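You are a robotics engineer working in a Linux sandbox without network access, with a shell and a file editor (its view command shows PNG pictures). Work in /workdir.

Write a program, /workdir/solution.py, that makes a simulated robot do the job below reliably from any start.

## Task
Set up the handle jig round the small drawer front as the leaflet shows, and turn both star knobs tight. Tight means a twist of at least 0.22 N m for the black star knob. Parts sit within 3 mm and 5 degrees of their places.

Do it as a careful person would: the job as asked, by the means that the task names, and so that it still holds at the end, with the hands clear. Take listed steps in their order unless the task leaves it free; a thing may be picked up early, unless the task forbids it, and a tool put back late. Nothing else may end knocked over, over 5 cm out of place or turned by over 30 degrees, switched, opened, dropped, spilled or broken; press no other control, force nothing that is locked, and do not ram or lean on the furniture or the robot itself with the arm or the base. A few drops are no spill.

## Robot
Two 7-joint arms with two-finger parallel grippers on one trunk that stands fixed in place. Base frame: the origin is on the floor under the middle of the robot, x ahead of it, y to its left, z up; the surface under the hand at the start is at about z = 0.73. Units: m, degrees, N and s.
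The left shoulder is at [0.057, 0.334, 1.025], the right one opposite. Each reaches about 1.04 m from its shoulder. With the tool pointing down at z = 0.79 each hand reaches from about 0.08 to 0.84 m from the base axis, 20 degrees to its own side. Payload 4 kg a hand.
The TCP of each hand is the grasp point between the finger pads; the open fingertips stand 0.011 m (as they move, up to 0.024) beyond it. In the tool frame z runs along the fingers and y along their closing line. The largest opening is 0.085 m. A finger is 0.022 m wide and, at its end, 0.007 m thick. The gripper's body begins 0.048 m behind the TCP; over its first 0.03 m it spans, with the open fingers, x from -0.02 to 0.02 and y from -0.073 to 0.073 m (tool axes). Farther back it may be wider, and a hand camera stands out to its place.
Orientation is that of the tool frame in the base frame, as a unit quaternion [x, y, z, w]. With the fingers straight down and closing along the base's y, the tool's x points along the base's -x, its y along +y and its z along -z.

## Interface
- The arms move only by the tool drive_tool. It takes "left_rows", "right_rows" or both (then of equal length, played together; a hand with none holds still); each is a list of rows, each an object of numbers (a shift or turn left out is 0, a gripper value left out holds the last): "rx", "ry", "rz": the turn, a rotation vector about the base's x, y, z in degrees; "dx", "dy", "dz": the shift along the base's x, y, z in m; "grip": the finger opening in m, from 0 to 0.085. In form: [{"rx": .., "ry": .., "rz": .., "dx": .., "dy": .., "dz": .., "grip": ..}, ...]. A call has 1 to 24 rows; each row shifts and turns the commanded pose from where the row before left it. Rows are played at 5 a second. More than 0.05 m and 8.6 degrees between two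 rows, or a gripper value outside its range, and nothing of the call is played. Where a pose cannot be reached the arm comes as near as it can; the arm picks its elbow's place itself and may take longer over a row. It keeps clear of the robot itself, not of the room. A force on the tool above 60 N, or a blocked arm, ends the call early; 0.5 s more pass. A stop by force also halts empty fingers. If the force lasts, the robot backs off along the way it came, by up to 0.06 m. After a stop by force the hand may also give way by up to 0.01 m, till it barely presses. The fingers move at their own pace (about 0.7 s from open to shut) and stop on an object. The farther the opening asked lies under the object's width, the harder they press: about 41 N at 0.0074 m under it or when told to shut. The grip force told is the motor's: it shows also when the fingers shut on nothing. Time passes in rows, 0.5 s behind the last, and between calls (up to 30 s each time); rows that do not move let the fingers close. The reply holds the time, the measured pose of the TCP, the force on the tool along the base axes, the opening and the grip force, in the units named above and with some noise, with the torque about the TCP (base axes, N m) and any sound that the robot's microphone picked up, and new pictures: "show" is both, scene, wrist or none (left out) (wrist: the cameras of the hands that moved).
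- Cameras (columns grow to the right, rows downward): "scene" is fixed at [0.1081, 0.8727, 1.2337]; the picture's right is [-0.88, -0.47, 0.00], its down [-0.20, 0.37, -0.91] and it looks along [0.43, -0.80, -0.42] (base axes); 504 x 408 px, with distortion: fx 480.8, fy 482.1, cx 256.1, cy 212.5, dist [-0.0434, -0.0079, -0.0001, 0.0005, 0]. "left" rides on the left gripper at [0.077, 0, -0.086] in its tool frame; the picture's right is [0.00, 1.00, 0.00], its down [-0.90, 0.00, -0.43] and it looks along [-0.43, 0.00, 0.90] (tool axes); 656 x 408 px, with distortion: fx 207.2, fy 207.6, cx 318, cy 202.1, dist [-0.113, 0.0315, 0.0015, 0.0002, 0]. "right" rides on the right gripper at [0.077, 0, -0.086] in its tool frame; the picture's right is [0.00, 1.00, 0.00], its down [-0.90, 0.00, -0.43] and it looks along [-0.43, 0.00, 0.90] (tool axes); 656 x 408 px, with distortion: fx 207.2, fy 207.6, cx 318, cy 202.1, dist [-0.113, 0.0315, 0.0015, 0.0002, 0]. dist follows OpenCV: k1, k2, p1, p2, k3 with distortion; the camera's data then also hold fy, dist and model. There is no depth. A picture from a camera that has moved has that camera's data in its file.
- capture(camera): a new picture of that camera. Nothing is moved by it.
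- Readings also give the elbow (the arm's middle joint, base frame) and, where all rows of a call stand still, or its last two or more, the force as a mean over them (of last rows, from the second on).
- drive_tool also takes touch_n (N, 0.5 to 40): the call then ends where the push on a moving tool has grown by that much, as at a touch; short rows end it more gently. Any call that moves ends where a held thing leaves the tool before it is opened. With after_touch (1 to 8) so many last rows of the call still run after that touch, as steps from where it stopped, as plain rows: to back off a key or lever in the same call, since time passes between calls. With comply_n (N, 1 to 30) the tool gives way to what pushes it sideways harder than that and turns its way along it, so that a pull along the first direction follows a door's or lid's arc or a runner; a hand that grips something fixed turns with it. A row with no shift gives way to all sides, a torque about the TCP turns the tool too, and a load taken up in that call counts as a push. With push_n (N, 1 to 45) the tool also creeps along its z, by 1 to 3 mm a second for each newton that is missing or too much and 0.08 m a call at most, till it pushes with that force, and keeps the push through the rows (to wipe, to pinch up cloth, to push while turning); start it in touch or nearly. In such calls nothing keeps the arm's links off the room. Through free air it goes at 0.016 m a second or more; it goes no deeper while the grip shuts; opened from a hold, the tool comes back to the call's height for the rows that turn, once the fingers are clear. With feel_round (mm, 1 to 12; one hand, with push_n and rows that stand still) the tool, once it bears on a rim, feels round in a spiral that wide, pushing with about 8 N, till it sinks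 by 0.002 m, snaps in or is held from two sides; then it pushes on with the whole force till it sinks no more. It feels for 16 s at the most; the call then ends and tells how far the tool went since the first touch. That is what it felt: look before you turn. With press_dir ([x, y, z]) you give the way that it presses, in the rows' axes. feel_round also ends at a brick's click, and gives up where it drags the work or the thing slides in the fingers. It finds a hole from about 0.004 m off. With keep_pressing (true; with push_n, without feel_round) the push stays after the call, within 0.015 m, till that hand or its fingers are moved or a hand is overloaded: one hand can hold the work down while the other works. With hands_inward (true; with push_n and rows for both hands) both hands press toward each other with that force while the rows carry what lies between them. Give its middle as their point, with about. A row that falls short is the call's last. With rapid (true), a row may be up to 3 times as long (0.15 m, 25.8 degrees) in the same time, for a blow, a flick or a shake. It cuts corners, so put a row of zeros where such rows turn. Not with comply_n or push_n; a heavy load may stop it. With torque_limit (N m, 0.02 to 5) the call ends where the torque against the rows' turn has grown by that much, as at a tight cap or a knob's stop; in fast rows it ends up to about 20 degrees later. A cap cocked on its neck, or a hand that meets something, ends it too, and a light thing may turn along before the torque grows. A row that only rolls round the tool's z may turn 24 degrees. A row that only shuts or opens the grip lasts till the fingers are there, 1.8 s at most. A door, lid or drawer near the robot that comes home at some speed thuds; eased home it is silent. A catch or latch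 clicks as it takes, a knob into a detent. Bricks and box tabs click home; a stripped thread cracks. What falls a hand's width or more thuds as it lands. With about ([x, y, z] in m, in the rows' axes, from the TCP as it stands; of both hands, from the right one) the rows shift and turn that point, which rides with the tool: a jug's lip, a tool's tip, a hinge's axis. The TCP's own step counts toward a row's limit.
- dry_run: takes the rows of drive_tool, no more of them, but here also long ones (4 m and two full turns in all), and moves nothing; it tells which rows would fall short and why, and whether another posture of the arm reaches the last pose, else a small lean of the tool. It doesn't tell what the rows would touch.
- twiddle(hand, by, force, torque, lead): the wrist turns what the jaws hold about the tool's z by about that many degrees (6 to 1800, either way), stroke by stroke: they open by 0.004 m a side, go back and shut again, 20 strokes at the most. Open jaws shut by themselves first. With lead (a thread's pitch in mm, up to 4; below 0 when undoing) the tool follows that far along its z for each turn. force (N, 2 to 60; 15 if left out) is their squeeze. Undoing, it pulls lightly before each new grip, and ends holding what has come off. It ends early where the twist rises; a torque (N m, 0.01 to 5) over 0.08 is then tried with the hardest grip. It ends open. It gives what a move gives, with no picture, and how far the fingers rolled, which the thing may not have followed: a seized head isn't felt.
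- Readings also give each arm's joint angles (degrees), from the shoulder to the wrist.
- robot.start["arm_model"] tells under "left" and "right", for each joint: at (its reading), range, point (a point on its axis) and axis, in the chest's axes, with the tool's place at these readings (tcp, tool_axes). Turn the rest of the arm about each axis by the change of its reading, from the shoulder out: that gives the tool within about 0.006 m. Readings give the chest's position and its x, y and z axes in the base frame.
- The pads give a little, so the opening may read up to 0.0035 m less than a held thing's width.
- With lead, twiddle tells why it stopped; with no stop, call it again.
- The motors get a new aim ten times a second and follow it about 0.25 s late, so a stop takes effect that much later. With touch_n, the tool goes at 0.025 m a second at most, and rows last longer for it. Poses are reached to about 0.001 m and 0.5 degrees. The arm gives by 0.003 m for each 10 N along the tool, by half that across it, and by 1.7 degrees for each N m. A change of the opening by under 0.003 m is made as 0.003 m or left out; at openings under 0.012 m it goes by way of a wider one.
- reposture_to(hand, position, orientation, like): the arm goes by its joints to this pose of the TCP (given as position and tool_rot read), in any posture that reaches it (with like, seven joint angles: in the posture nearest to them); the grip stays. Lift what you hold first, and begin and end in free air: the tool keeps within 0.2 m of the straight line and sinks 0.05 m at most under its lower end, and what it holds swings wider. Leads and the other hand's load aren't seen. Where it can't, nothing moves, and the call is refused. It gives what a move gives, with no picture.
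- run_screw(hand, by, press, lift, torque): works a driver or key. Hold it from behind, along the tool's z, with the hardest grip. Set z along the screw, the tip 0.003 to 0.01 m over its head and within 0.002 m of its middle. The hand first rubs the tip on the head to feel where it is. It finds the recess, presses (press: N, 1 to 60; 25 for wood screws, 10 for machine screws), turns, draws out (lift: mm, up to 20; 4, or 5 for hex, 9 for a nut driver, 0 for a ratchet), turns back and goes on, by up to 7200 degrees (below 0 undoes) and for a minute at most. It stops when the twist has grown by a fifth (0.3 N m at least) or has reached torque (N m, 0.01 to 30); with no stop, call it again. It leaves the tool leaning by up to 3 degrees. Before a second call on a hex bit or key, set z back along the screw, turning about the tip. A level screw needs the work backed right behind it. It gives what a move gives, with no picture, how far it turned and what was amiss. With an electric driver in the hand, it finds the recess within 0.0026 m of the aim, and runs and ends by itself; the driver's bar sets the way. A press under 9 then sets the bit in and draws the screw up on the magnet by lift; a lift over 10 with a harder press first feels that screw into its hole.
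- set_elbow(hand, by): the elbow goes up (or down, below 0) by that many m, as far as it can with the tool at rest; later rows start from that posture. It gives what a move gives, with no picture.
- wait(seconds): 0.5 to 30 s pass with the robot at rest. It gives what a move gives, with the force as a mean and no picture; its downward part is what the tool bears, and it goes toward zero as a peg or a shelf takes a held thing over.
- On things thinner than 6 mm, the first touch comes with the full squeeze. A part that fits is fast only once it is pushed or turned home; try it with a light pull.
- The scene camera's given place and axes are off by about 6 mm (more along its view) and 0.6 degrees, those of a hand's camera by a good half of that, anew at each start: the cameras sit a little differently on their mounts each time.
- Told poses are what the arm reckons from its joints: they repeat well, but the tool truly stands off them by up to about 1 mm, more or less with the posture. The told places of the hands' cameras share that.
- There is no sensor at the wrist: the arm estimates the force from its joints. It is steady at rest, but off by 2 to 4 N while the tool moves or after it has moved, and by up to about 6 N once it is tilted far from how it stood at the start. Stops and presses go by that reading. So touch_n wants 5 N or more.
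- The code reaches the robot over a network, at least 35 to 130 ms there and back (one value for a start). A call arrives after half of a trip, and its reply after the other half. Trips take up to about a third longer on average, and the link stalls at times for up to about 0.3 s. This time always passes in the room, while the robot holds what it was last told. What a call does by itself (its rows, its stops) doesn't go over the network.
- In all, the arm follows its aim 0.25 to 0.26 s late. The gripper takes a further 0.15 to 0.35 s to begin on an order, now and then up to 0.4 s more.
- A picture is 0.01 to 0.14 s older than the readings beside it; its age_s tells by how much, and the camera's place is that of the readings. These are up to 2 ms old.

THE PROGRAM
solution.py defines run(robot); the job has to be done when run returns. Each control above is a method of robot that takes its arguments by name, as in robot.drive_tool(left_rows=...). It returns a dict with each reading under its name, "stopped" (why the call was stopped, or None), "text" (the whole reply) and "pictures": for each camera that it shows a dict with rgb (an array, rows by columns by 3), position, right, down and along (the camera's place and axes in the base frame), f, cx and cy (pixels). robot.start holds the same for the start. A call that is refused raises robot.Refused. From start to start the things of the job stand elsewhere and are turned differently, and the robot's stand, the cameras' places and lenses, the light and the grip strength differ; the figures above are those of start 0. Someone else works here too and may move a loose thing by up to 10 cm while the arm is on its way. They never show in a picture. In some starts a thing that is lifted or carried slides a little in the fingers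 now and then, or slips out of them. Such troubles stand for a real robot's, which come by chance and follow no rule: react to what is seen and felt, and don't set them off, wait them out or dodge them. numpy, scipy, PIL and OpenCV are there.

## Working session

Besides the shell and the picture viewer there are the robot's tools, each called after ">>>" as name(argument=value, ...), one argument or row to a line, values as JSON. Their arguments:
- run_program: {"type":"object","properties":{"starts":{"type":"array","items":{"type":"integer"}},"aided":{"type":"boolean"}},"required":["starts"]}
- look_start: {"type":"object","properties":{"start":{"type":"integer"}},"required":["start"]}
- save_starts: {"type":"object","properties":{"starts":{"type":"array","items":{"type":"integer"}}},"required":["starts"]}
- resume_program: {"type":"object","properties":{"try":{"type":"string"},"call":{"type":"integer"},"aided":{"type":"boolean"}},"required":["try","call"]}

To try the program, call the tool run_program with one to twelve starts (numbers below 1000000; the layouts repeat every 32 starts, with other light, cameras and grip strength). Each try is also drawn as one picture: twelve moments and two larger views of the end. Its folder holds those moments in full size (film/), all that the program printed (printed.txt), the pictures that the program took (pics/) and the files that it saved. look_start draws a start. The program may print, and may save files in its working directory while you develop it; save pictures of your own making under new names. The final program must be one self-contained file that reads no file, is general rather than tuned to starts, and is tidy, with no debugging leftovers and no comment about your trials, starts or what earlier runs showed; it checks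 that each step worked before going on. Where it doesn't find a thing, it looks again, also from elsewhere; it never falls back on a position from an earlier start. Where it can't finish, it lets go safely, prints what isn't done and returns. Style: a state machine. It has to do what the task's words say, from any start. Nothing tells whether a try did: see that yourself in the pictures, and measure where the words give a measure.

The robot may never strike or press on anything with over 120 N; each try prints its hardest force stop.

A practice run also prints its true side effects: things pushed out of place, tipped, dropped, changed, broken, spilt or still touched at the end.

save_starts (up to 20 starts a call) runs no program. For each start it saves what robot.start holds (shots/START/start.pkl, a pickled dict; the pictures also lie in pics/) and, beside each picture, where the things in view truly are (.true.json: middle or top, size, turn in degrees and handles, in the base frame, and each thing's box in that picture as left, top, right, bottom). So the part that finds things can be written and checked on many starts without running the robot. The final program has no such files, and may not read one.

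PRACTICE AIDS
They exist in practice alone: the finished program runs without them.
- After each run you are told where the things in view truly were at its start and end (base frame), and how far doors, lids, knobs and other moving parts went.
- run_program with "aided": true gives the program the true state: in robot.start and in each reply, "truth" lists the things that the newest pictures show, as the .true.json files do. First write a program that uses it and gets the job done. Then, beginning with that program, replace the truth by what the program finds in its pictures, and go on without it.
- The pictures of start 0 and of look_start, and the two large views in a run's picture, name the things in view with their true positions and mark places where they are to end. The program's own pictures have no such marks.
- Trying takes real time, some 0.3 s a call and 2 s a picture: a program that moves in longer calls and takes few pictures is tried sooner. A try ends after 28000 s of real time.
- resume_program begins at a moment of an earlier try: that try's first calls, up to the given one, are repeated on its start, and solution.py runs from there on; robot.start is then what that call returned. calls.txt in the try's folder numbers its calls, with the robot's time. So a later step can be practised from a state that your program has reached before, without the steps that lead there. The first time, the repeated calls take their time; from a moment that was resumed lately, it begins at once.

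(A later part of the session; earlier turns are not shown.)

```bash
cd /workdir && cat src/45_bench.py src/50_hand.py
```

```text
# ---------------------------------------------------------------------------------------------- what is known of the bench

class Bench:
    """The base with what sits in it, the fixtures, the loose parts and the height of everything else."""

    def __init__(self, base):
        self.base, self.slots = base, leaflet()
        self.fixtures, self.loose = [], []
        self.ground = np.full(MAP_SHAPE, TABLE_Z, np.float32)

    def jig(self):
        studs = [Body(STUD, self.base.T @ pose([0, y * MM, 0.0335])) for y in STUDS]
        return [self.base] + studs + [Body(slot.kind, self.base.T @ slot.seen) for slot in self.slots if slot.seen is not None]

    def bodies(self, without=None):
        return [body for body in self.jig() + self.fixtures + self.loose if body is not without]

    def open_slots(self):
        """The empty places of the leaflet's next step."""
        empty = [slot for slot in self.slots if slot.seen is None]
        return [slot for slot in empty if slot.step == empty[0].step]

    def missing(self, kind):
        return sum(slot.kind is kind and slot.seen is None for slot in self.slots) - sum(body.kind is kind for body in self.loose)

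    def admit(self, candidates, least_score):
        """Takes the best candidates for loose parts, whatever their kinds."""
        for body in sorted(candidates, key=lambda body: -body.score):
            self.loose += best_of([body], self.missing(body.kind), self.bodies(), least_score)

    def survey(self, views):
        """Finds the fixtures and every part that is not yet in the jig: first those that lie plainly, then the rest."""
        self.loose, candidates = [], []
        for kinds in ([RACK], [BAR, FRONT, FENCE], [STAND], [KNOB, SPACER, DOG, WASHER, SILVER_BUSH, BLACK_BUSH]):
            clearing = open_table(views, self.bodies())
            for kind in kinds:
                search = Search(kind, views, self.bodies(), clearing)
                if kind.depth:
                    found = search.resting(self.missing(kind))
                    self.admit(found, SURE)
                    candidates += found
                elif not any(body.kind is kind for body in self.fixtures):
                    self.fixtures += best_of(self.under_fence(kind) or search.resting(1), 1, [self.base] + self.loose, LIKELY)
        clearing = open_table(views, self.bodies())
        for kind in {slot.kind for slot in self.slots if self.missing(slot.kind)}:
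            candidates += Search(kind, views, self.bodies(), clearing).tumbled(self.missing(kind))
        self.admit(candidates, LIKELY)
        self.ground = ground_map(views, self.bodies())

    def under_fence(self, kind):
        """The stand, if the fence sits in it and hides it."""
        return [Body(STAND, shifted(body.T, -0.011 * UP), 1) for body in self.loose
                if kind is STAND and body.kind is FENCE and body.upright and 0.002 < FENCE.bottom(body.T) - TABLE_Z < 0.007]

    def on_jig(self, body):
        return np.any(footprint(body.kind, body.T) & self.plate()) and body.position[2] > TABLE_Z + 0.02

    def plate(self):
        return footprint(BASE, self.base.T)

    def refit(self, body, views, also=()):
        """Fits a body's place and heading anew."""
        slack = [3, 3, 0.2, 0.05, 0.05, 1 if body.kind.long else 8]
        body.T = fit(body.kind, body.T, views, slack, self.bodies(without=body) + list(also))

    def refresh(self, view, part):
        """Measures a part and its neighbours in a close picture. False if one of them is no longer there."""
        eye = view.camera[:3, 3]
        for body in [self.base] + self.fixtures + self.loose:
            others = self.bodies(without=body)
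            if body not in self.loose:
                if np.linalg.norm(body.position - part.position) < body.kind.radius + 0.04:
                    self.refit(body, [view])
            elif body is part or (np.linalg.norm(body.position - part.position) < body.kind.radius + 0.12
                                  and view.sees(apply(body.T, body.kind.corners)).mean() > 0.7
                                  and not hidden(eye, body.position[None], others)[0]):
                self.refit(body, [view])
                body.score = likeness(body.kind, body.T, [view], others)
                if body.score < (0.33 if body is part else 0.15):
                    return False
        return True

    def locate(self, slot, view, held):
        """Where a slot is, as measured in one picture."""
        self.refit(self.base, [view], [held])
        place = self.base.T @ shifted(slot.local, slot.aim)
        if slot.step == 7:
            bar = next(body for body in self.jig() if body.kind is BAR)
            others = [body for body in self.jig() if body.kind is not BAR] + [held]
            bar = fit(BAR, bar.T, [view], [0.7, 0.7, 0.2, 0.05, 0.05, 0.2], others, reaches=(3, 2, 2))
            place[:2, 3] = apply(bar, slot.local[:3, 3] * [1, 1, 0])[:2]
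        return place

    def measure(self, kind, local, views):
        """The pose of a part that should sit at a place of the jig, both in the base's frame, and how well it shows."""
        others = [body for body in self.bodies() if np.linalg.norm(body.position - apply(self.base.T, local[:3, 3])) > 0.007
                  or body.kind is not kind]
        guesses = [self.base.T @ local @ pose(rotation=euler(turn)) for turn in (range(0, 72, 12) if kind is KNOB else [0])]
        poses = [fit(kind, T, views, [2, 2, 1.5, 1, 1, 5], others, reaches=(5, 3, 2, 2)) for T in guesses]
        return max(((inverse(self.base.T) @ T, likeness(kind, T, views, others)) for T in poses), key=lambda pair: pair[1])

    def confirm(self, slot, views, least_score):
        """Whether the pictures show a part sitting in a slot as it should; if so, it is noted there."""
        seen, score = self.measure(slot.kind, slot.local, views)
        if score > least_score and slot.fits(seen):
            slot.seen = seen
        return slot.seen is not None

    def take(self, body):
        """Forgets a part that has been picked up; whatever it lay on stays."""
        self.loose.remove(body)
        covered = footprint(body.kind, body.T) > self.plate()
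        underside = apply(body.T, body.kind.corners)[:, 2].max() - body.kind.size[2]
        if underside > TABLE_Z + 0.007:
            self.ground[covered] = np.maximum(self.ground[covered], underside)

    def relief(self, without=None):
        height = cv2.resize(self.ground, None, fx=2, fy=2, interpolation=cv2.INTER_NEAREST)
        shapes = [apply(body.T, prism.corners) for body in self.bodies(without) for prism in body.kind.prisms]
        drawn = np.zeros_like(height)
        for corners in sorted(shapes, key=lambda corners: corners[:, 2].max()):
            fill_hull(drawn, ((corners[:, :2] - MAP_ORIGIN) / MM + 0.5)[:, ::-1], corners[:, 2].max())
        return Relief(np.maximum(height, drawn))


class Relief:
    """The height of everything on the table, mm by mm, and the same spread sideways by 3, 6 and 12 mm."""

    def __init__(self, height):
        self.maps = [height]
        for cells in (3, 3, 6):
            self.maps.append(grown(self.maps[-1], cells))

    def intrusion(self, poses, points):
        """How deep points that ride with each pose sink into each of the maps at most: [pose, map]."""
        world = carried(poses, points)
        x, y = (np.clip((world[..., n] - MAP_ORIGIN[n]) / MM + 1, 0, self.maps[0].shape[n] - 1).astype(int) for n in (0, 1))
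        return np.stack([(height[x, y] - world[..., 2]).max(axis=1) for height in self.maps], axis=1)

    def free_spots(self, radius, count):
        """The roomiest places on the table that both hands reach well."""
        room = cv2.distanceTransform((self.maps[0] < TABLE_Z + 0.002).astype(np.uint8), cv2.DIST_L2, 5) * MM
        x, y = (MAP_ORIGIN[n] + MM * index for n, index in enumerate(np.indices(room.shape, sparse=True)))
        merit = np.minimum(room, radius + 0.07) - 0.1 * np.hypot(x - 0.42, y)
        merit[(room < radius + 0.015) | (x < 0.31 + radius) | (x > 0.55) | (np.abs(y) > 0.25)] = -1
        spots = []
        while len(spots) < count and merit.max() > -1:
            spots.append(MAP_ORIGIN + MM * np.array(np.unravel_index(merit.argmax(), merit.shape)))
            merit[np.hypot(x - spots[-1][0], y - spots[-1][1]) < 0.05] = -1
        return spots


# ---------------------------------------------------------------------------------------------- arms

UPPER_ARM, FOREARM, WRIST_TO_TCP = 0.421, 0.314, 0.3095
OPEN = 0.085
TWIST, THREAD_PITCH = 0.35, 1.25


def wrist_of(T):
    return T[..., :3, 3] - WRIST_TO_TCP * T[..., :3, 2]


class Hand:
    """One arm: its readings and the moves that it makes.

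    aim: the pose that the tool has been told to hold; balked: tool poses at which it has failed;
    mount: the correction to its camera's pose; offset: what brings its readings into line with the other arm's.
    """

    def __init__(self, robot, name):
        self.robot, self.name = robot, name
        self.side = 1 if name == 'left' else -1
        self.shoulder = np.array([0.06, 0.33 * self.side, 1.025])
        self.home = tool_pose([0.38, 0.36 * self.side, 1.02], 90 * self.side)
        self.mount, self.offset, self.calibrated, self.table_colour = np.eye(4), np.zeros(3), False, None
        self.reply, self.balked = robot.start, []
        self.aim = self.tool

    def reading(self, name):
        return np.array(self.reply[f'{self.name}_{name}'], float)

    @property
    def tool(self):
        return pose(self.reading('position') + self.offset, Rotation.from_quat(self.reading('tool_rot')).as_matrix())

    @property
    def gap(self):
        return float(self.reading('finger_gap'))

    def posture(self, T):
        """Shoulder-to-wrist distance, wrist bend and wrist roll (0..360) with the elbow up, for tool poses."""
        along, span = T[..., :3, 2], wrist_of(T) - self.shoulder
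        length = np.linalg.norm(span, axis=-1)
        line = unit(span)
        upward = unit(UP - line * line[..., 2:])
        cosine = np.clip((length ** 2 + FOREARM ** 2 - UPPER_ARM ** 2) / (2 * length * FOREARM), -1, 1)[..., None]
        forearm = line * cosine - upward * np.sqrt(1 - cosine ** 2)
        hinge = unit(np.cross(forearm, along))
        roll = np.degrees(np.arctan2(-np.sum(hinge * T[..., :3, 0], -1), np.sum(hinge * T[..., :3, 1], -1)))
        return length, angle_between(forearm, along), (self.side * roll) % 360

    def ease(self, T):
        """Above zero where the arm reaches a tool pose, clear of the other at its home; one or more if in comfort."""
        length, bend, roll = self.posture(T)
        apart = np.minimum(*(np.linalg.norm(point[..., :2] - self.home[:2, 3] * [1, -1], axis=-1)
                             for point in (T[..., :3, 3], wrist_of(T))))
        return np.min([(0.729 - length) / 0.03, (length - 0.27) / 0.03, (bend - 16) / 15, (112 - bend) / 10,
                       (roll - 18) / 20, (342 - roll) / 20, (apart - 0.22) / 0.05], axis=0)

    def line(self, start, end, step):
        """Tool poses from one pose to another, turning the way round that keeps the wrist off its stop."""
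        first, last = tool_angles(start), tool_angles(end)
        short = (last[2] - first[2] + 180) % 360 - 180
        ways = []
        for turn in (short, short - 360 * np.sign(short)):
            change = np.r_[(last - first)[:2], turn]
            count = int(max(1, np.ceil(np.linalg.norm(end[:3, 3] - start[:3, 3]) / step),
                            np.ceil((np.linalg.norm(change[:2]) + abs(turn)) / 7.0)))
            share = np.arange(count + 1)[:, None] / count
            lean, yaw = (Rotation.from_rotvec((first + share * change) * part, degrees=True) for part in (1 - UP, UP))
            way = np.tile(np.eye(4), (count + 1, 1, 1))
            way[:, :3, 3] = start[:3, 3] + share * (end[:3, 3] - start[:3, 3])
            way[:, :3, :3] = (lean * yaw).as_matrix() @ FINGERS_DOWN
            if np.abs(np.diff(self.posture(way)[2])).max() < 180:
                return list(way[1:])
            ways.append(way)
        return list(ways[0][1:])

    def lines(self, stops, step):
        return [T for start, end in zip(stops, stops[1:]) if not np.allclose(start, end, atol=1e-5)
                for T in self.line(start, end, step)]

    def call(self, control, **arguments):
        self.reply = getattr(self.robot, control)(hand=self.name, **arguments)
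        self.aim = self.tool

    def drive(self, way, grip=None, **options):
        """Plays tool poses as the rows of one call. False if it was stopped or fell short."""
        rows = []
        for last, T in zip([self.aim, *way], way):
            turn = Rotation.from_matrix(T[:3, :3] @ last[:3, :3].T).as_rotvec(degrees=True)
            row = dict(zip(('dx', 'dy', 'dz', 'rx', 'ry', 'rz'), np.r_[T[:3, 3] - last[:3, 3], turn].tolist()))
            rows.append(row if grip is None else dict(row, grip=float(grip)))
        self.reply = self.robot.drive_tool(**{f'{self.name}_rows': rows}, **options)
        tool, end = self.tool, way[-1]
        arrived = not self.reply['stopped'] and np.linalg.norm((tool - end)[:3, 3]) < 0.006 and turn_between(tool, end) < 3
        # The tool trembles round its aim, so one reading says little about where the aim truly is.
        self.aim = between(end, tool, 0.2) if arrived and 'push_n' not in options else tool
        return arrived

    def move(self, *stops, step=0.04, **options):
        """Goes through poses along straight lines, minding the elbow on the way. False if it did not get there."""
        way = self.lines([self.aim, *stops], step) or [self.aim]
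        while way:
            leaning = np.cumsum([angle_between(a[:3, 2], b[:3, 2]) + 0.2 * turn_between(a, b) for a, b in zip([self.aim, *way], way)])
            count = int(np.clip(np.sum(0.0025 * leaning < 0.45 - self.side * self.reading('elbow')[1]), 2, 24))
            stretch, way = way[:count], way[count:]
            if not self.drive(stretch, **options):
                return False
            if leaning[len(stretch) - 1] > 1:
                self.tuck_elbow()
        return True

    def tuck_elbow(self):
        """Raises an elbow that has swung out to the side, where it could meet the room."""
        elbow = self.reading('elbow')
        swing = (elbow - self.shoulder) @ unit(np.cross(UP, wrist_of(self.tool) - self.shoulder))
        if self.side * elbow[1] > 0.385 and self.side * swing > 0.035:
            self.call('set_elbow', by=0.2)

    def rise(self, height, step=0.015, **options):
        return self.move(shifted(self.aim, height * UP), step=step, **options)

    def set_fingers(self, gap):
        self.drive([self.aim] * 2, grip=gap)

    def screw(self):
        """Turns a knob clockwise for a while. True once it resists with the twist that counts as tight."""
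        self.call('twiddle', by=900, force=15, torque=TWIST, lead=THREAD_PITCH)
        return 'rose to the torque' in self.reply['text']

    def look(self):
        self.drive([self.aim], show='wrist')
        return View(self.reply['pictures'][self.name], self, shifted(self.tool, -self.offset), self.gap)

    def reposture(self, T):
        """Goes to a pose by the joints, with the elbow up and the wrist unflipped."""
        self.call('reposture_to', position=T[:3, 3].tolist(), orientation=Rotation.from_matrix(T[:3, :3]).as_quat().tolist(),
                  like=[0, 25, 0, 95, 0, 60, 90])
```

```bash
cd /workdir && cat src/60_plan.py
```

```text
# ---------------------------------------------------------------------------------------------- planning grasps and ways

LOOK_HEIGHT = 0.045
STAND_OFF = pose([0, 0, -0.07])
FIRST_TURN = [pose(rotation=euler(-angle)) for angle in range(0, 101, 20)]


@cache
def hand_points(*gaps):
    """Points over the hand's skin, in the tool frame, with the fingers at each of these openings."""
    points = []
    for gap in gaps:
        sections = finger_sections(gap)
        for half, inner, outer, z in np.vstack([np.linspace(*pair, 3, endpoint=False) for pair in zip(sections, sections[1:])]):
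            across = (inner, (inner + outer) / 2, outer) if z > sections[1, 3] else (outer - 0.007, outer)
            points += product(np.linspace(-half, half, 5), across + tuple(-y for y in across), [z])
    points += [(*rim, z) for z in (-0.07, -0.1, -0.14) for rim in circle(0.043, corners=20)]
    points += [(*rim, z) for z in (-0.17, -0.24, -0.32) for rim in circle(0.052, corners=16)]
    points += [(*rim, z) for z in (-0.072, -0.095, -0.12) for rim in circle(0.024, 0.085, corners=10)]
    points += product((0.05, 0.085), (-0.045, 0, 0.045), (-0.14, -0.18))
    return np.array(points)


def distance_from_hand(poses, points, gap):
    """How near to a hand points come that ride with each of these poses in its tool frame."""
    x, y, z = np.moveaxis(carried(poses, points), -1, 0)
    sections = finger_sections(gap)
    half, inner, outer = (np.interp(-z, -sections[:, 3], sections[:, n]) for n in range(3))
    gripper = np.max([np.abs(x) - half, inner - np.abs(y), np.abs(y) - outer, z - sections[0, 3]], axis=0)
    camera = np.maximum(np.hypot(x - 0.075, y) - 0.045, z + 0.07)
    return np.minimum(gripper, camera).min(axis=1)


def part_points(kind):
    return kind.edges[kind.edge_owner < len(kind.prisms), :3]


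class Grip:
    """Two opposite sides of a thing for the fingers to close on, with the tool poses (in its frame) that do so.

    holds: for each, the way the fingers point, where the middle of their tips is, and what it costs.
    """

    def __init__(self, across, width, holds):
        self.across, self.width = across, width
        self.poses = np.array([pose(tips - tip_reach(width) * along, np.c_[np.cross(closing, along), closing, along])
                               for closing in (across, -across) for along, tips, _ in holds])
        self.costs = np.tile([cost for _, _, cost in holds], 2)


@cache
def main_grip(kind):
    """The grip on a thing's top, by which it can be put into the jig."""
    offsets = (0, -15, 15, -30, 30) if kind.long else (0, -3.5, 3.5, -7, 7)
    holds = []
    for lean, offset, back in product(np.arange(-180, 180, 7.5), offsets, (0, 0.16, 0.32, 0.48)):
        if min(abs(lean), 180 - abs(lean)) <= (22.5 if kind is WASHER else 45 if kind.long else 90):
            along = spin(np.radians(lean) * kind.across) @ -UP
            tips = (kind.size[2] - kind.depth) / 2 * UP + (0.5 - back) * kind.depth * along
            holds.append((along, tips + offset * MM * np.cross(kind.across, along),
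                          2 * back + 7 * back ** 2 + abs(offset) / max(offsets) * 0.8))
    return Grip(kind.across, kind.width, holds)


@cache
def spare_grip(kind):
    """A grip that leaves a thing's top free for the other hand: across a long thing's thickness, or on a shank."""
    if kind.long:
        (_, _, low), (side, _, high) = kind.prisms[0].corners.min(axis=0), kind.prisms[0].corners.max(axis=0)
        return Grip(UP, high - low, [(way * np.eye(3)[0], np.array([way * (0.012 - side), y, (low + high) / 2]), 0)
                                     for way, y in product((-1, 1), (-0.025, 0.025))])
    if len(kind.prisms) == 1:
        return main_grip(kind)
    _, radius, shoulder = kind.prisms[1].corners.max(axis=0)
    holds = []
    for way, slant in product((-1, 1), np.arange(0, 91, 15)):
        along, _, edge = (euler(90 - 90 * way) @ euler(0, -slant)).T
        corner = np.array([way * np.interp(slant, [0, 45, 90], [0.004, 0, -0.011]), 0, shoulder - 0.002])
        holds.append((along, corner - 0.011 * edge, 0))
    return Grip(kind.across, 2 * radius, holds)


def lean_of(poses):
    return angle_between(poses[..., :3, 2], -UP)


@dataclass
class Hold:
    """One way to take a part: the tool's pose in the part's frame and in the room, and the fingers' openings."""
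    hand: Hand
    body: Body
    grasp: np.ndarray
    pick: np.ndarray
    width: float
    opening: float
    cost: float


@dataclass
class Plan:
    """One carry, to a slot, to the table, or to a meeting with the other hand, which then carries on."""
    hold: Hold
    goal: np.ndarray
    cost: float
    slot: Slot = None
    drop: float = 0.0
    then: 'Plan' = None
    misses: int = 0


def backed(tool, distance):
    """A tool pose drawn back from a part: as nearly straight up as the plane of the pads allows."""
    return shifted(tool, distance * unit(UP - tool[2, 1] * tool[:3, 1]))


def effort(ease):
    return np.where(ease > 0.05, 1.5 * ramp(ease, 0.8, 0) ** 2, np.inf)


def strain(hand, poses):
    """What it costs a hand to work at these poses and a little above them; inf where it cannot."""
    raised = poses.copy()
    raised[:, 2, 3] += 0.06
    lean = lean_of(poses)
    cost = effort(np.minimum(hand.ease(poses), hand.ease(raised))) + (lean / 30) ** 2
    for balked in hand.balked:
        cost += 2 * ((np.linalg.norm(poses[:, :3, 3] - balked[:3, 3], axis=1) < 0.03)
                     & (np.abs(poses[:, :3, 1] @ balked[:3, 1]) > 0.9))
    return np.where((lean < 66) & (np.abs(poses[:, 2, 1]) < 0.5), cost, np.inf)


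def crowding(intrusion):
    """What it costs to come so near to other things; inf where the hand would touch them."""
    return np.array([0, 0.25, 0.9, 3.0, np.inf])[np.sum(intrusion > -0.0008, axis=1)]


def wrist_turn(hand, poses, others):
    return 0.002 * np.abs(hand.posture(poses)[2] - hand.posture(others)[2])


def holds_on(hand, body, grip, relief):
    """The ways in which a hand can take a part where it lies, the cheapest first, and each grasp only once."""
    kind = body.kind
    twins = kind.twins(body.T)
    twins = twins[(np.abs(twins[:, 2, :3] @ grip.across) < 0.45) & ((twins[:, 2, 2] > -0.5) | (not kind.flips))]
    if kind.fold == 0 and abs(body.T[2, 2]) < 0.97:
        twins = twins[np.abs(twins[:, 2, 1]) < 0.05]
    # A long part swings into line between the pads, so the hand may roll a little to reach it.
    rolls = np.array([0, -4, 4, -8, 8] if kind.long else [0])
    tips = pose(tip_reach(grip.width) * UP)
    rolled = np.array([tips @ pose(rotation=euler(roll=roll)) @ inverse(tips) for roll in rolls])
    twin, grasp, roll = np.indices((len(twins), len(grip.poses), len(rolls))).reshape(3, -1)
    picks = twins[twin] @ grip.poses[grasp] @ rolled[roll]
    costs = grip.costs[grasp] + 0.4 * np.abs(rolls[roll]) + strain(hand, picks) + wrist_turn(hand, picks, hand.tool)
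    order, holds = np.argsort(costs)[:np.isfinite(costs).sum()], {}
    openings = grip.width + np.array([0.016, 0.010, 0.006])
    for batch in np.split(order, range(500, len(order), 500)) if len(order) else ():
        extra = np.array([crowding(relief.intrusion(picks[batch], hand_points(grip.width, opening))) + penalty
                          for opening, penalty in zip(openings, (0, 0.3, 1.0))])
        for n, opening, cost in zip(batch, openings[extra.argmin(axis=0)], costs[batch] + extra.min(axis=0)):
            if cost < (holds[grasp[n]].cost if grasp[n] in holds else np.inf):
                holds[grasp[n]] = Hold(hand, body, grip.poses[grasp[n]], picks[n], grip.width, opening, cost)
        if len(holds) > 150:
            break
    return sorted(holds.values(), key=lambda hold: hold.cost)


def plan_carry(holds, goals, relief):
    """The cheapest carry with one of these holds of one hand to one of the goals, which are (pose, slot); or None."""
    if not holds or not goals:
        return None
    hand, kind, width, best = holds[0].hand, holds[0].body.kind, holds[0].width, None
    hold, goal = np.indices((len(holds), len(goals))).reshape(2, -1)
    picks, grasps, costs = (np.array([getattr(each, name) for each in holds])[hold] for name in ('pick', 'grasp', 'cost'))
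    targets = np.array([T for T, _ in goals])[goal]
    places = targets @ grasps
    costs = costs + strain(hand, places) + wrist_turn(hand, places, picks) + 0.5 * np.linalg.norm((places - picks)[:, :2, 3], axis=1)
    if kind is KNOB and goals[0][1]:
        screwed = targets @ FIRST_TURN[-1] @ grasps
        costs += np.where(wrist_turn(hand, places, screwed) < 0.36, strain(hand, screwed), np.inf)
    for batch in np.split(np.argsort(costs), range(200, len(costs), 200)):
        if costs[batch[0]] >= cost_of(best):
            break
        intrusion = relief.intrusion(places[batch], hand_points(width, width + 0.007))
        drops = np.maximum(intrusion[:, 0] + 0.001, 0)
        totals = costs[batch] + 0.3 * crowding(intrusion - drops[:, None]) + 150 * drops
        totals[drops > (kind.drop if goals[0][1] else 0.003)] = np.inf
        if totals.min() < cost_of(best):
            n = totals.argmin()
            place, slot = goals[goal[batch[n]]]
            best = Plan(holds[hold[batch[n]]], place, totals[n], slot, drops[n])
    return best


def cost_of(plan):
    return plan.cost if plan else np.inf


@cache
def meeting_poses():
    """Tool poses in the air in front of the robot, turned every way that points down or level."""
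    turns = [euler(bearing, lean) @ euler(yaw) @ FINGERS_DOWN
             for bearing, lean, yaw in product(range(0, 360, 30), range(15, 106, 15), range(0, 360, 30))]
    return np.array([pose(place, turn) for place in product((0.42, 0.5), (0.0, 0.1), (0.86,)) for turn in turns])


def plan_meeting(hold, taker, take, gap, relief):
    """Where a held part suits the other hand best, whose tool is to be at take in its frame: that pose and its cost."""
    giving = meeting_poses().copy()
    sides = [(hold.hand, np.eye(4), hold.width), (taker, inverse(hold.grasp) @ take, gap)]
    costs = sum(effort(np.minimum(hand.ease(giving @ tool), hand.ease(giving @ tool @ STAND_OFF)) - 0.3)
                + (lean_of(giving @ tool) / 90) ** 2 + 10 * np.maximum(hand.side * wrist_of(giving @ tool)[:, 1] - 0.3, 0)
                for hand, tool, _ in sides)
    order = np.argsort(costs)[:40]
    giving, costs = giving[order], costs[order]
    rise = np.max([relief.intrusion(giving @ tool @ back, hand_points(opening))[:, 3] + 0.02
                   for _, tool, opening in sides for back in (np.eye(4), STAND_OFF)], axis=0).clip(0)
    costs = np.where(rise < 0.1, costs + 10 * rise, np.inf)
    best = costs.argmin()
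    return shifted(giving[best], rise[best] * UP) @ inverse(hold.grasp), costs[best]


def plan_handover(holds, taker, goals, relief):
    """The cheapest way to turn a part over by passing it to the other hand, which takes it to a goal; or None."""
    best = None
    for hold in holds[:6]:
        grip = main_grip(hold.body.kind)
        straight, gap = np.flatnonzero(lean_of(grip.poses) < 1), grip.width + 0.014
        twins = hold.body.kind.twins(np.eye(4))[::1 if hold.body.kind.fold else 6]
        twin, grasp = (index.ravel() for index in np.meshgrid(np.arange(len(twins)), straight))
        takes = twins[twin] @ grip.poses[grasp]
        beside = inverse(hold.grasp) @ takes
        room = np.minimum(distance_from_hand(beside, hand_points(grip.width, gap), hold.width),
                          distance_from_hand(np.linalg.inv(beside), hand_points(hold.width), gap))
        costs = np.where(room > 0.004, grip.costs[grasp] + ramp(room, 0.007, 0.004), np.inf)
        for n in np.argsort(costs)[:min(np.isfinite(costs).sum(), 6)]:
            meeting, cost = plan_meeting(hold, taker, takes[n], gap, relief)
            taking = Hold(taker, hold.body, grip.poses[grasp[n]], meeting @ takes[n], grip.width, gap, hold.cost + costs[n] + cost)
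            then = plan_carry([taking], goals, relief)
            if cost_of(then) < cost_of(best):
                best = Plan(hold, meeting, then.cost, then=then)
    return best


def slot_goals(bench, kind):
    return [(T, slot) for slot in bench.open_slots() if slot.kind is kind
            for T in kind.twins(bench.base.T @ slot.local) if T[2, 2] > 0]


def table_goals(body, relief):
    """Free places on the table for a part that is to rest as it does now, or as near to that as it can."""
    kind = body.kind
    rest = 0 if body.upright else min(kind.rests, key=lambda rest: abs(rest - angle_between(body.T[:3, 2], UP)))
    return [(resting(kind, spot, heading, rest, TABLE_Z), None)
            for spot in relief.free_spots(kind.radius, 5) for heading in range(0, 360, 20)]


def detours(hand, first, last):
    """The stops between two poses: none, or drawn back toward the robot, or over a place where the wrist turns freely."""
    hub = np.array([0.44, 0.2 * hand.side, max(first[2, 3], last[2, 3])])
    return ([], [shifted(T, [min(0.5 - T[0, 3], 0), 0, 0]) for T in (first, last)],
            [pose(hub, first[:3, :3]), pose(hub, last[:3, :3])],
            [pose(hub, first[:3, :3]), tool_pose(hub, 180), pose(hub, last[:3, :3])])


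def plan_route(hand, end, relief, points):
    """Tool poses that lead to a pose: up, across as low as is safe, and down. None if no way is clear."""
    start = hand.aim
    for detour, height in product(range(4), np.r_[0, np.arange(0.78, 1.0, 0.01)]):
        first, last = (shifted(T, max(height - T[2, 3], 0) * UP) for T in (start, end))
        stops = [first, *detours(hand, first, last)[detour], last]
        way = np.array([first] + hand.lines(stops, 0.012))
        ease = hand.ease(way)
        if ease.min() > min(0.02, ease[0] - 0.01):
            intrusion = relief.intrusion(way, points)
            at_an_end = np.minimum(*(np.linalg.norm((way - T)[:, :2, 3], axis=1) for T in (start, end))) < 0.02
            if np.where(at_an_end & (intrusion[:, 2] > 0.1), intrusion[:, 0], intrusion[:, 2]).max() < -0.006:
                return [*stops, end]
    return None
```

```bash
cd /workdir && cat src/70_job.py
```

```text
# ---------------------------------------------------------------------------------------------- the job

TOUCH = 7.0
MOST_SETBACKS = 30
JUST_TAKEN, CARRIED, HANDED_OVER = (2, 0.8), (0.6, 2.5), (3, 2)


def survey_poses(hand, round_number):
    """Places from which a hand looks over its half of the table, a little different each time."""
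    across, along, turn = [(0, 0, 0), (-0.04, 0.06, 25), (0.01, -0.06, -20)][round_number % 3]
    places = [(0.38, 0.36, 1.02, 90), (0.50, 0.12, 1.10, 110), (0.58, 0.33, 1.10, 180),
              (0.40, 0.40, 0.92, 90), (0.40, 0.25, 0.92, 90), (0.40, 0.10, 0.92, 90), (0.66, 0.10, 0.92, 90),
              (0.67, 0.25, 0.92, 90), (0.68, 0.40, 0.92, 90), (0.68, 0.34, 0.92, 180), (0.50, 0.25, 0.92, 180),
              (0.33, 0.25, 0.92, 180)]
    poses = [tool_pose([x + across, min(y + along, 0.40) * hand.side, z], (yaw + turn) * hand.side) for x, y, z, yaw in places]
    return [T for T in poses if hand.ease(T) > 0.1]


def circling_poses(hand, base):
    """Places from which a hand looks at the base from all round."""
    poses = []
    for yaw, pitch in ((290, 0), (240, 25), (200, 0), (150, 10), (100, 0), (80, 25), (80, -22), (40, 0)):
        T = tool_pose([0, 0, 0], yaw * hand.side, pitch)
        target = apply(base.T, [-0.02, 0.05 * hand.side, 0.012])
        place = target - T[:3, :3] @ [0.044, 0, 0.132]
        place[2] = max(place[2], 0.87)
        homeward = unit((hand.shoulder - target) * [1, 1, 0])
        poses += islice((pose(place + back * homeward, T[:3, :3]) for back in np.arange(0, 0.12, 0.01)
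                         if hand.ease(pose(place + back * homeward, T[:3, :3])) > 0.3), 1)
    return poses


class Job:
    """The state machine: each state does one thing, checks it, and returns the next state.

    plan is the carry under way, and held the pose of its part in the tool frame while the fingers have it.
    """

    def __init__(self, robot):
        self.robot, self.hands = robot, [Hand(robot, 'left'), Hand(robot, 'right')]
        self.bench = self.plan = self.held = None
        self.surveys = self.setbacks = 0
        self.tight = []

    def run(self):
        state = self.wake
        while state:
            state = self.step(state)

    def step(self, state):
        try:
            return state()
        except self.robot.Refused as refusal:
            if state == self.finish:
                return self.report
            return self.setback(f'A move was refused: {refusal}', self.survey if self.held is None else self.recover, 3)

    def setback(self, reason, state, weight=1):
        """Notes that something did not work, and goes on with that state unless too much has gone wrong."""
        print(reason)
        self.setbacks += weight
        return state if self.setbacks <= MOST_SETBACKS else self.finish

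    @property
    def hand(self):
        return self.plan.hold.hand

    @property
    def kind(self):
        return self.plan.hold.body.kind

    def other(self, hand):
        return self.hands[hand is self.hands[0]]

    # ------------------------------------------------------------------ getting about

    def travel(self, hand, end, grip=None):
        """Takes a hand, with what it holds, to a pose by a clear way. False if it did not get there."""
        if grip and grip < hand.gap - 0.002:
            hand.set_fingers(grip)
        points = hand_points(round(hand.gap, 3))
        loaded = self.held is not None and hand is self.hand
        if loaded:
            points = np.vstack([points, apply(self.held, part_points(self.kind))])
        stops = plan_route(hand, end, self.bench.relief(), points)
        if stops is None or not hand.move(*stops, step=0.03 if loaded else 0.04):
            return False
        if grip and grip > hand.gap + 0.002:
            hand.set_fingers(grip)
        return True

    def park(self, hand):
        if np.linalg.norm((hand.tool - hand.home)[:3, 3]) > 0.03 and not (self.bench and self.travel(hand, hand.home, OPEN)):
            hand.rise(max(0.93 - hand.tool[2, 3], 0))
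            hand.move(hand.home, grip=OPEN)
        if abs(hand.reading('joint angles')[2]) > 20 and hand.tool[2, 3] > 0.92:
            hand.reposture(hand.home)

    def look_from(self, hand, poses):
        for each in self.hands:
            self.park(each)
        views = [hand.look() for T in poses if hand.move(T)]
        hand.move(hand.home)
        return views

    # ------------------------------------------------------------------ looking over the table

    def wake(self):
        for hand in self.hands:
            hand.reposture(hand.home)
        return self.survey

    def survey(self):
        views = [view for hand in self.hands for view in self.look_from(hand, survey_poses(hand, self.surveys))]
        self.surveys += 1
        if self.bench is None:
            for hand in self.hands:
                hand.table_colour = np.nanmedian([table_colour(view.rgb) for view in views if view.hand is hand], axis=0)
            base = find_base(views)
            if base is None:
                return self.setback('The base is not to be seen.', self.survey, 8)
            self.bench = Bench(base)
        for hand in self.hands:
            views += self.look_from(hand, circling_poses(hand, self.bench.base))
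            if not hand.calibrated:
                seen = calibrate(hand, self.bench.base.T, [view for view in views if view.hand is hand])
                if self.other(hand).calibrated:
                    hand.offset = self.bench.base.position - seen[:3, 3]
                    hand.aim = hand.tool
                self.bench.base.T = shifted(seen, hand.offset)
        self.bench.refit(self.bench.base, best_views(views, self.bench.base.position, 12))
        self.bench.loose = []
        for slot in self.bench.open_slots():
            self.bench.confirm(slot, best_views(views, apply(self.bench.base.T, slot.local[:3, 3]), 6), 0.5)
        self.bench.survey(views)
        return self.choose

    # ------------------------------------------------------------------ fetching a part

    def plans_for(self, body, hand, purpose):
        """Ways to bring a part into the jig directly or through the other hand, or to shift it to where there is room."""
        kind, relief = body.kind, self.bench.relief(without=body)
        if purpose == 'fit' and body.upright:
            yield plan_carry(holds_on(hand, body, main_grip(kind), relief), slot_goals(self.bench, kind), relief)
        for grip in {main_grip(kind), spare_grip(kind)} if purpose == 'turn' and not body.upright else ():
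            yield plan_handover(holds_on(hand, body, grip, relief), self.other(hand), slot_goals(self.bench, kind), relief)
        if purpose == 'shift':
            yield plan_carry(holds_on(hand, body, main_grip(kind), relief), table_goals(body, self.bench.relief()), relief)

    def best_plan(self, parts, hands, purposes=('fit', 'turn', 'shift')):
        for purpose in purposes:
            plans = [plan for body in parts for hand in hands for plan in self.plans_for(body, hand, purpose) if plan]
            if plans:
                return min(plans, key=cost_of)
        return None

    def choose(self):
        slots = self.bench.open_slots()
        if not slots:
            return self.tighten
        parts = (list(filter(self.bench.on_jig, self.bench.loose))
                 or [body for body in self.bench.loose if any(slot.kind is body.kind for slot in slots)])
        if not parts:
            return self.setback(f'No {slots[0].kind.name} is to be seen.', self.survey, 5)
        in_the_way = [body for body in self.bench.loose if body not in parts
                      and any(np.linalg.norm(body.position - part.position) < body.kind.radius + 0.05 for part in parts)]
        self.plan = self.best_plan(parts, self.hands) or self.best_plan(in_the_way, self.hands, ['shift'])
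        if self.plan is None:
            return self.setback(f'No hand can take the {parts[0].kind.name}.', self.survey, 5)
        return self.approach

    def balk(self, reason):
        """Gives up a try at taking a part, so that the next try goes about it in another way."""
        self.hand.balked.append(self.plan.hold.pick)
        return self.setback(reason, self.survey)

    def approach(self):
        """Goes above the part, looks at it and its neighbours, and plans anew from what is seen there."""
        hand, body = self.hand, self.plan.hold.body
        self.park(self.other(hand))
        for _ in range(3):
            above = backed(self.plan.hold.pick, LOOK_HEIGHT)
            if not self.travel(hand, above, self.plan.hold.opening):
                return self.balk(f'The way to the {body.kind.name} is not clear.')
            if not self.bench.refresh(hand.look(), body):
                return self.setback(f'Things round the {body.kind.name} are not where they were.', self.survey)
            self.plan = self.best_plan([body], [hand])
            if self.plan is None:
                return self.setback(f'The {body.kind.name} cannot be taken as planned.', self.choose)
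            pick = self.plan.hold.pick
            if np.linalg.norm((pick - above)[:2, 3]) < 0.02 and turn_between(pick, above) < 35:
                break
        return self.grasp

    def close_on(self, hold):
        """Shuts a hand's fingers. False if they do not then stand as far apart as the part is wide."""
        hold.hand.set_fingers(0)
        return -0.004 < hold.hand.gap - hold.width < 0.003

    def grasp(self):
        hold, hand, name = self.plan.hold, self.hand, self.kind.name
        above = backed(hold.pick, LOOK_HEIGHT)
        if not self.travel(hand, above, hold.opening):
            return self.balk(f'The way to the {name} is not clear.')
        hand.move(hold.pick, step=0.004, touch_n=TOUCH)
        if hand.tool[2, 3] - hold.pick[2, 3] > 0.0025:
            hand.move(above)
            return self.balk(f'The fingers met something above the {name}.')
        if not self.close_on(hold):
            hand.set_fingers(hold.opening)
            hand.move(above)
            return self.balk(f'The fingers did not close on the {name}.')
        self.bench.take(hold.body)
        self.held = inverse(hold.grasp)
        self.held[::2, 3] = (inverse(hand.tool) @ hold.pick @ self.held)[::2, 3]
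        if not hand.rise(0.03, step=0.005, touch_n=20) or not self.see_held(hand.look(), JUST_TAKEN):
            return self.recover
        return self.carry

    def holding(self):
        return self.hand.gap > self.plan.hold.width - 0.007

    def see_held(self, view, slack=CARRIED):
        """Measures how the part sits in the fingers. False if it is not seen there."""
        T, score = fit_held(self.kind, view.tool @ self.held, view, slack)
        if score < 0.3 or not self.holding():
            return False
        self.held = inverse(view.tool) @ T
        return True

    def recover(self):
        """After a slip, or with a part that sits badly in the fingers: frees the hand and looks over the table."""
        self.hand.call('wait', seconds=1.5)
        self.free_hand()
        return self.setback(f'The {self.kind.name} was not held as it should be.', self.survey)

    def free_hand(self):
        """Puts whatever the fingers still hold down on a free part of the table."""
        hand, hold = self.hand, self.plan.hold
        if self.holding():
            tool = pose(hand.tool[:3, 3], min(hold.pick, self.plan.goal @ hold.grasp, key=lean_of)[:3, :3])
            part = tool @ self.held
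            for spot in self.bench.relief().free_spots(self.kind.radius, 5):
                if self.travel(hand, shifted(tool, np.r_[spot - part[:2, 3], TABLE_Z + 0.03 - self.kind.bottom(part)])):
                    break
            hand.rise(TABLE_Z - hand.tool[2, 3], step=0.004, touch_n=TOUCH)
        hand.set_fingers(hold.width + 0.012)
        self.held = None
        hand.rise(LOOK_HEIGHT)

    # ------------------------------------------------------------------ putting it in its place

    def seat(self):
        """The tool's pose that puts the held part at its goal."""
        return self.plan.goal @ inverse(self.held)

    def carry(self):
        height = 0 if self.plan.then else 0.01 + (self.plan.slot.travel if self.plan.slot else 0)
        if not self.travel(self.hand, shifted(self.seat(), height * UP)):
            self.hand.balked.append(self.seat())
            return self.recover
        return self.hand_over if self.plan.then else self.align if self.plan.slot else self.set_down

    def hand_over(self):
        """The other hand takes the part by its top."""
        giver, given, hold = self.hand, self.plan.hold, self.plan.then.hold
        taker = hold.hand
        if not self.see_held(giver.look()):
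            return self.recover
        pick = giver.tool @ self.held @ inverse(self.plan.goal) @ hold.pick
        if self.travel(taker, pick @ STAND_OFF, hold.opening):
            if taker.move(pick, step=0.004, touch_n=TOUCH) and self.holding() and self.close_on(hold):
                giver.set_fingers(given.width + 0.012)
                giver.move(giver.aim @ STAND_OFF, step=0.015)
                self.plan, self.held = self.plan.then, inverse(hold.grasp)
                self.park(giver)
                return self.carry if self.see_held(taker.look(), HANDED_OVER) else self.recover
            taker.set_fingers(hold.opening)
            taker.move(pick @ STAND_OFF)
        self.park(taker)
        return self.recover

    def set_down(self):
        """Stands the part on the table, to be taken again in another way."""
        hand, kind = self.hand, self.kind
        if not self.see_held(hand.look()):
            return self.recover
        hand.move(shifted(self.seat(), -0.004 * UP), step=0.0015, touch_n=TOUCH)
        if not self.holding():
            return self.recover
        body = identify(kind, self.plan.goal, self.let_go(), self.bench.bodies())
        if body.score < 0.4:
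            return self.setback(f'The {kind.name} did not stay where it was set down.', self.survey)
        self.bench.loose.append(body)
        return self.setback(f'The {kind.name} has been moved to where there is more room.', self.choose)

    def let_go(self):
        """Opens the fingers, lifts the hand, and returns pictures of the place."""
        self.hand.set_fingers(self.plan.hold.width + 0.007)
        self.held = None
        return self.look_back(self.hand)

    def look_back(self, hand):
        """Lifts a hand from its work and takes two pictures of it, from different places."""
        hand.rise(LOOK_HEIGHT)
        views = [hand.look()]
        aside = hand.tool[:3, 1] * [1, 1, 0]
        ways = [shifted(hand.tool, way * aside + 0.025 * UP) for way in (-0.05, 0.05)]
        if self.travel(hand, max(ways, key=hand.ease)):
            views.append(hand.look())
        return views

    def align(self):
        """Measures the part and its place in one picture, and brings the one above the other."""
        hand, slot = self.hand, self.plan.slot
        for _ in range(3):
            view = hand.look()
            if not self.see_held(view):
                return self.recover
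            place = self.bench.locate(slot, view, Body(slot.kind, view.tool @ self.held))
            self.plan.goal = min(slot.kind.twins(place, like=self.plan.goal), key=lambda T: turn_between(T, self.plan.goal))
            hover = shifted(self.seat(), (slot.travel + 0.008) * UP)
            if np.linalg.norm((hover - view.tool)[:2, 3]) < 0.003 and turn_between(hover, view.tool) < 2:
                break
            hand.move(hover)
        return self.insert

    def insert(self):
        hand, slot, seat = self.hand, self.plan.slot, self.seat()

        def left_to_go():
            return hand.tool[2, 3] - seat[2, 3]

        hand.move(shifted(seat, (slot.travel + 0.006) * UP), step=0.005)
        hand.move(shifted(seat, -0.004 * UP), step=0.002, touch_n=TOUCH)
        slack = self.plan.drop + 0.004
        if left_to_go() > slack and self.holding():
            hand.drive([hand.aim] * 2, push_n=12, feel_round=5, press_dir=[0, 0, -1])
        if not self.holding():
            return self.recover
        if left_to_go() < slack and (slot.kind is not KNOB or self.thread_takes()):
            return self.release
        hand.rise(slot.travel + 0.01 - left_to_go(), step=0.01)
        self.plan.misses += 1
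        return self.setback(f'The {slot.kind.name} did not go in.', self.align if self.plan.misses < 3 else self.recover)

    def thread_takes(self):
        """Gives a knob a first turn, bearing lightly on it, and tries with a light pull whether its thread has taken."""
        hand = self.hand
        knob = pose(shifted(hand.tool @ self.held, -0.0025 * UP)[:3, 3], self.plan.goal[:3, :3])
        hand.move(*(knob @ turn @ inverse(self.held) for turn in FIRST_TURN))
        start = hand.tool
        hand.rise(0.011, step=0.001, touch_n=16)
        caught = hand.tool[2, 3] - start[2, 3] < 0.003
        if caught:
            hand.move(start)
        return caught

    def release(self):
        slot, knob = self.plan.slot, self.hand.tool @ self.held
        views = self.let_go()
        self.bench.refit(self.bench.base, views)
        if slot.kind is KNOB:
            slot.seen = pose(slot.local[:3, 3], self.bench.base.T[:3, :3].T @ knob[:3, :3])
        elif not self.bench.confirm(slot, views, 0.3):
            return self.setback(f'The {slot.kind.name} is not seen to sit in its place.', self.survey)
        return self.choose

    # ------------------------------------------------------------------ the knobs, and the end

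    def tighten(self):
        """Turns the next knob down till the twist is reached, and looks whether it has come down on its washer."""
        slack = [slot for slot in self.bench.slots if slot.kind is KNOB and slot not in self.tight]
        if not slack:
            return self.finish
        slot = slack[0]
        grip = apply(self.bench.base.T, slot.seen[:3, 3]) + (KNOB.size[2] / 2 - KNOB.depth + tip_reach(KNOB.width)) * UP
        hand = max(self.hands, key=lambda hand: hand.ease(tool_pose(grip, 180)))
        self.park(self.other(hand))
        if not self.travel(hand, tool_pose(grip + LOOK_HEIGHT * UP, 180), KNOB.width + 0.016):
            return self.setback('The way to a knob is not clear.', self.tighten, 3)
        self.bench.refit(self.bench.base, [hand.look()])
        grip[:2] = apply(self.bench.base.T, slot.local[:3, 3])[:2]
        hand.move(tool_pose(grip + 0.03 * UP, 180))
        hand.move(tool_pose(grip, 180), step=0.004, touch_n=TOUCH)
        twisted = any(hand.screw() for _ in range(6))
        hand.set_fingers(KNOB.width + 0.016)
        seen, score = self.bench.measure(slot.kind, shifted(slot.local, -KNOB_RUN / 2 * UP), self.look_back(hand))
        if not twisted or (score > 0.3 and seen[2, 3] > slot.local[2, 3] - KNOB_RUN + 0.003):
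            return self.setback('A knob did not come down tight.', self.tighten, 8)
        self.tight.append(slot)
        return self.tighten

    def finish(self):
        if self.held is not None:
            self.free_hand()
        for hand in self.hands:
            self.park(hand)
        return self.report

    def report(self):
        slots = self.bench.slots if self.bench else leaflet()
        undone = [f'the {slot.kind.name} of step {slot.step} is not in place' for slot in slots if slot.seen is None]
        undone += ['a star knob is not tight' for slot in slots if slot.kind is KNOB and slot not in self.tight]
        print('Not done: ' + '; '.join(undone) + '.' if undone else 'The jig is set up and both knobs are tight.')


def run(robot):
    Job(robot).run()
```

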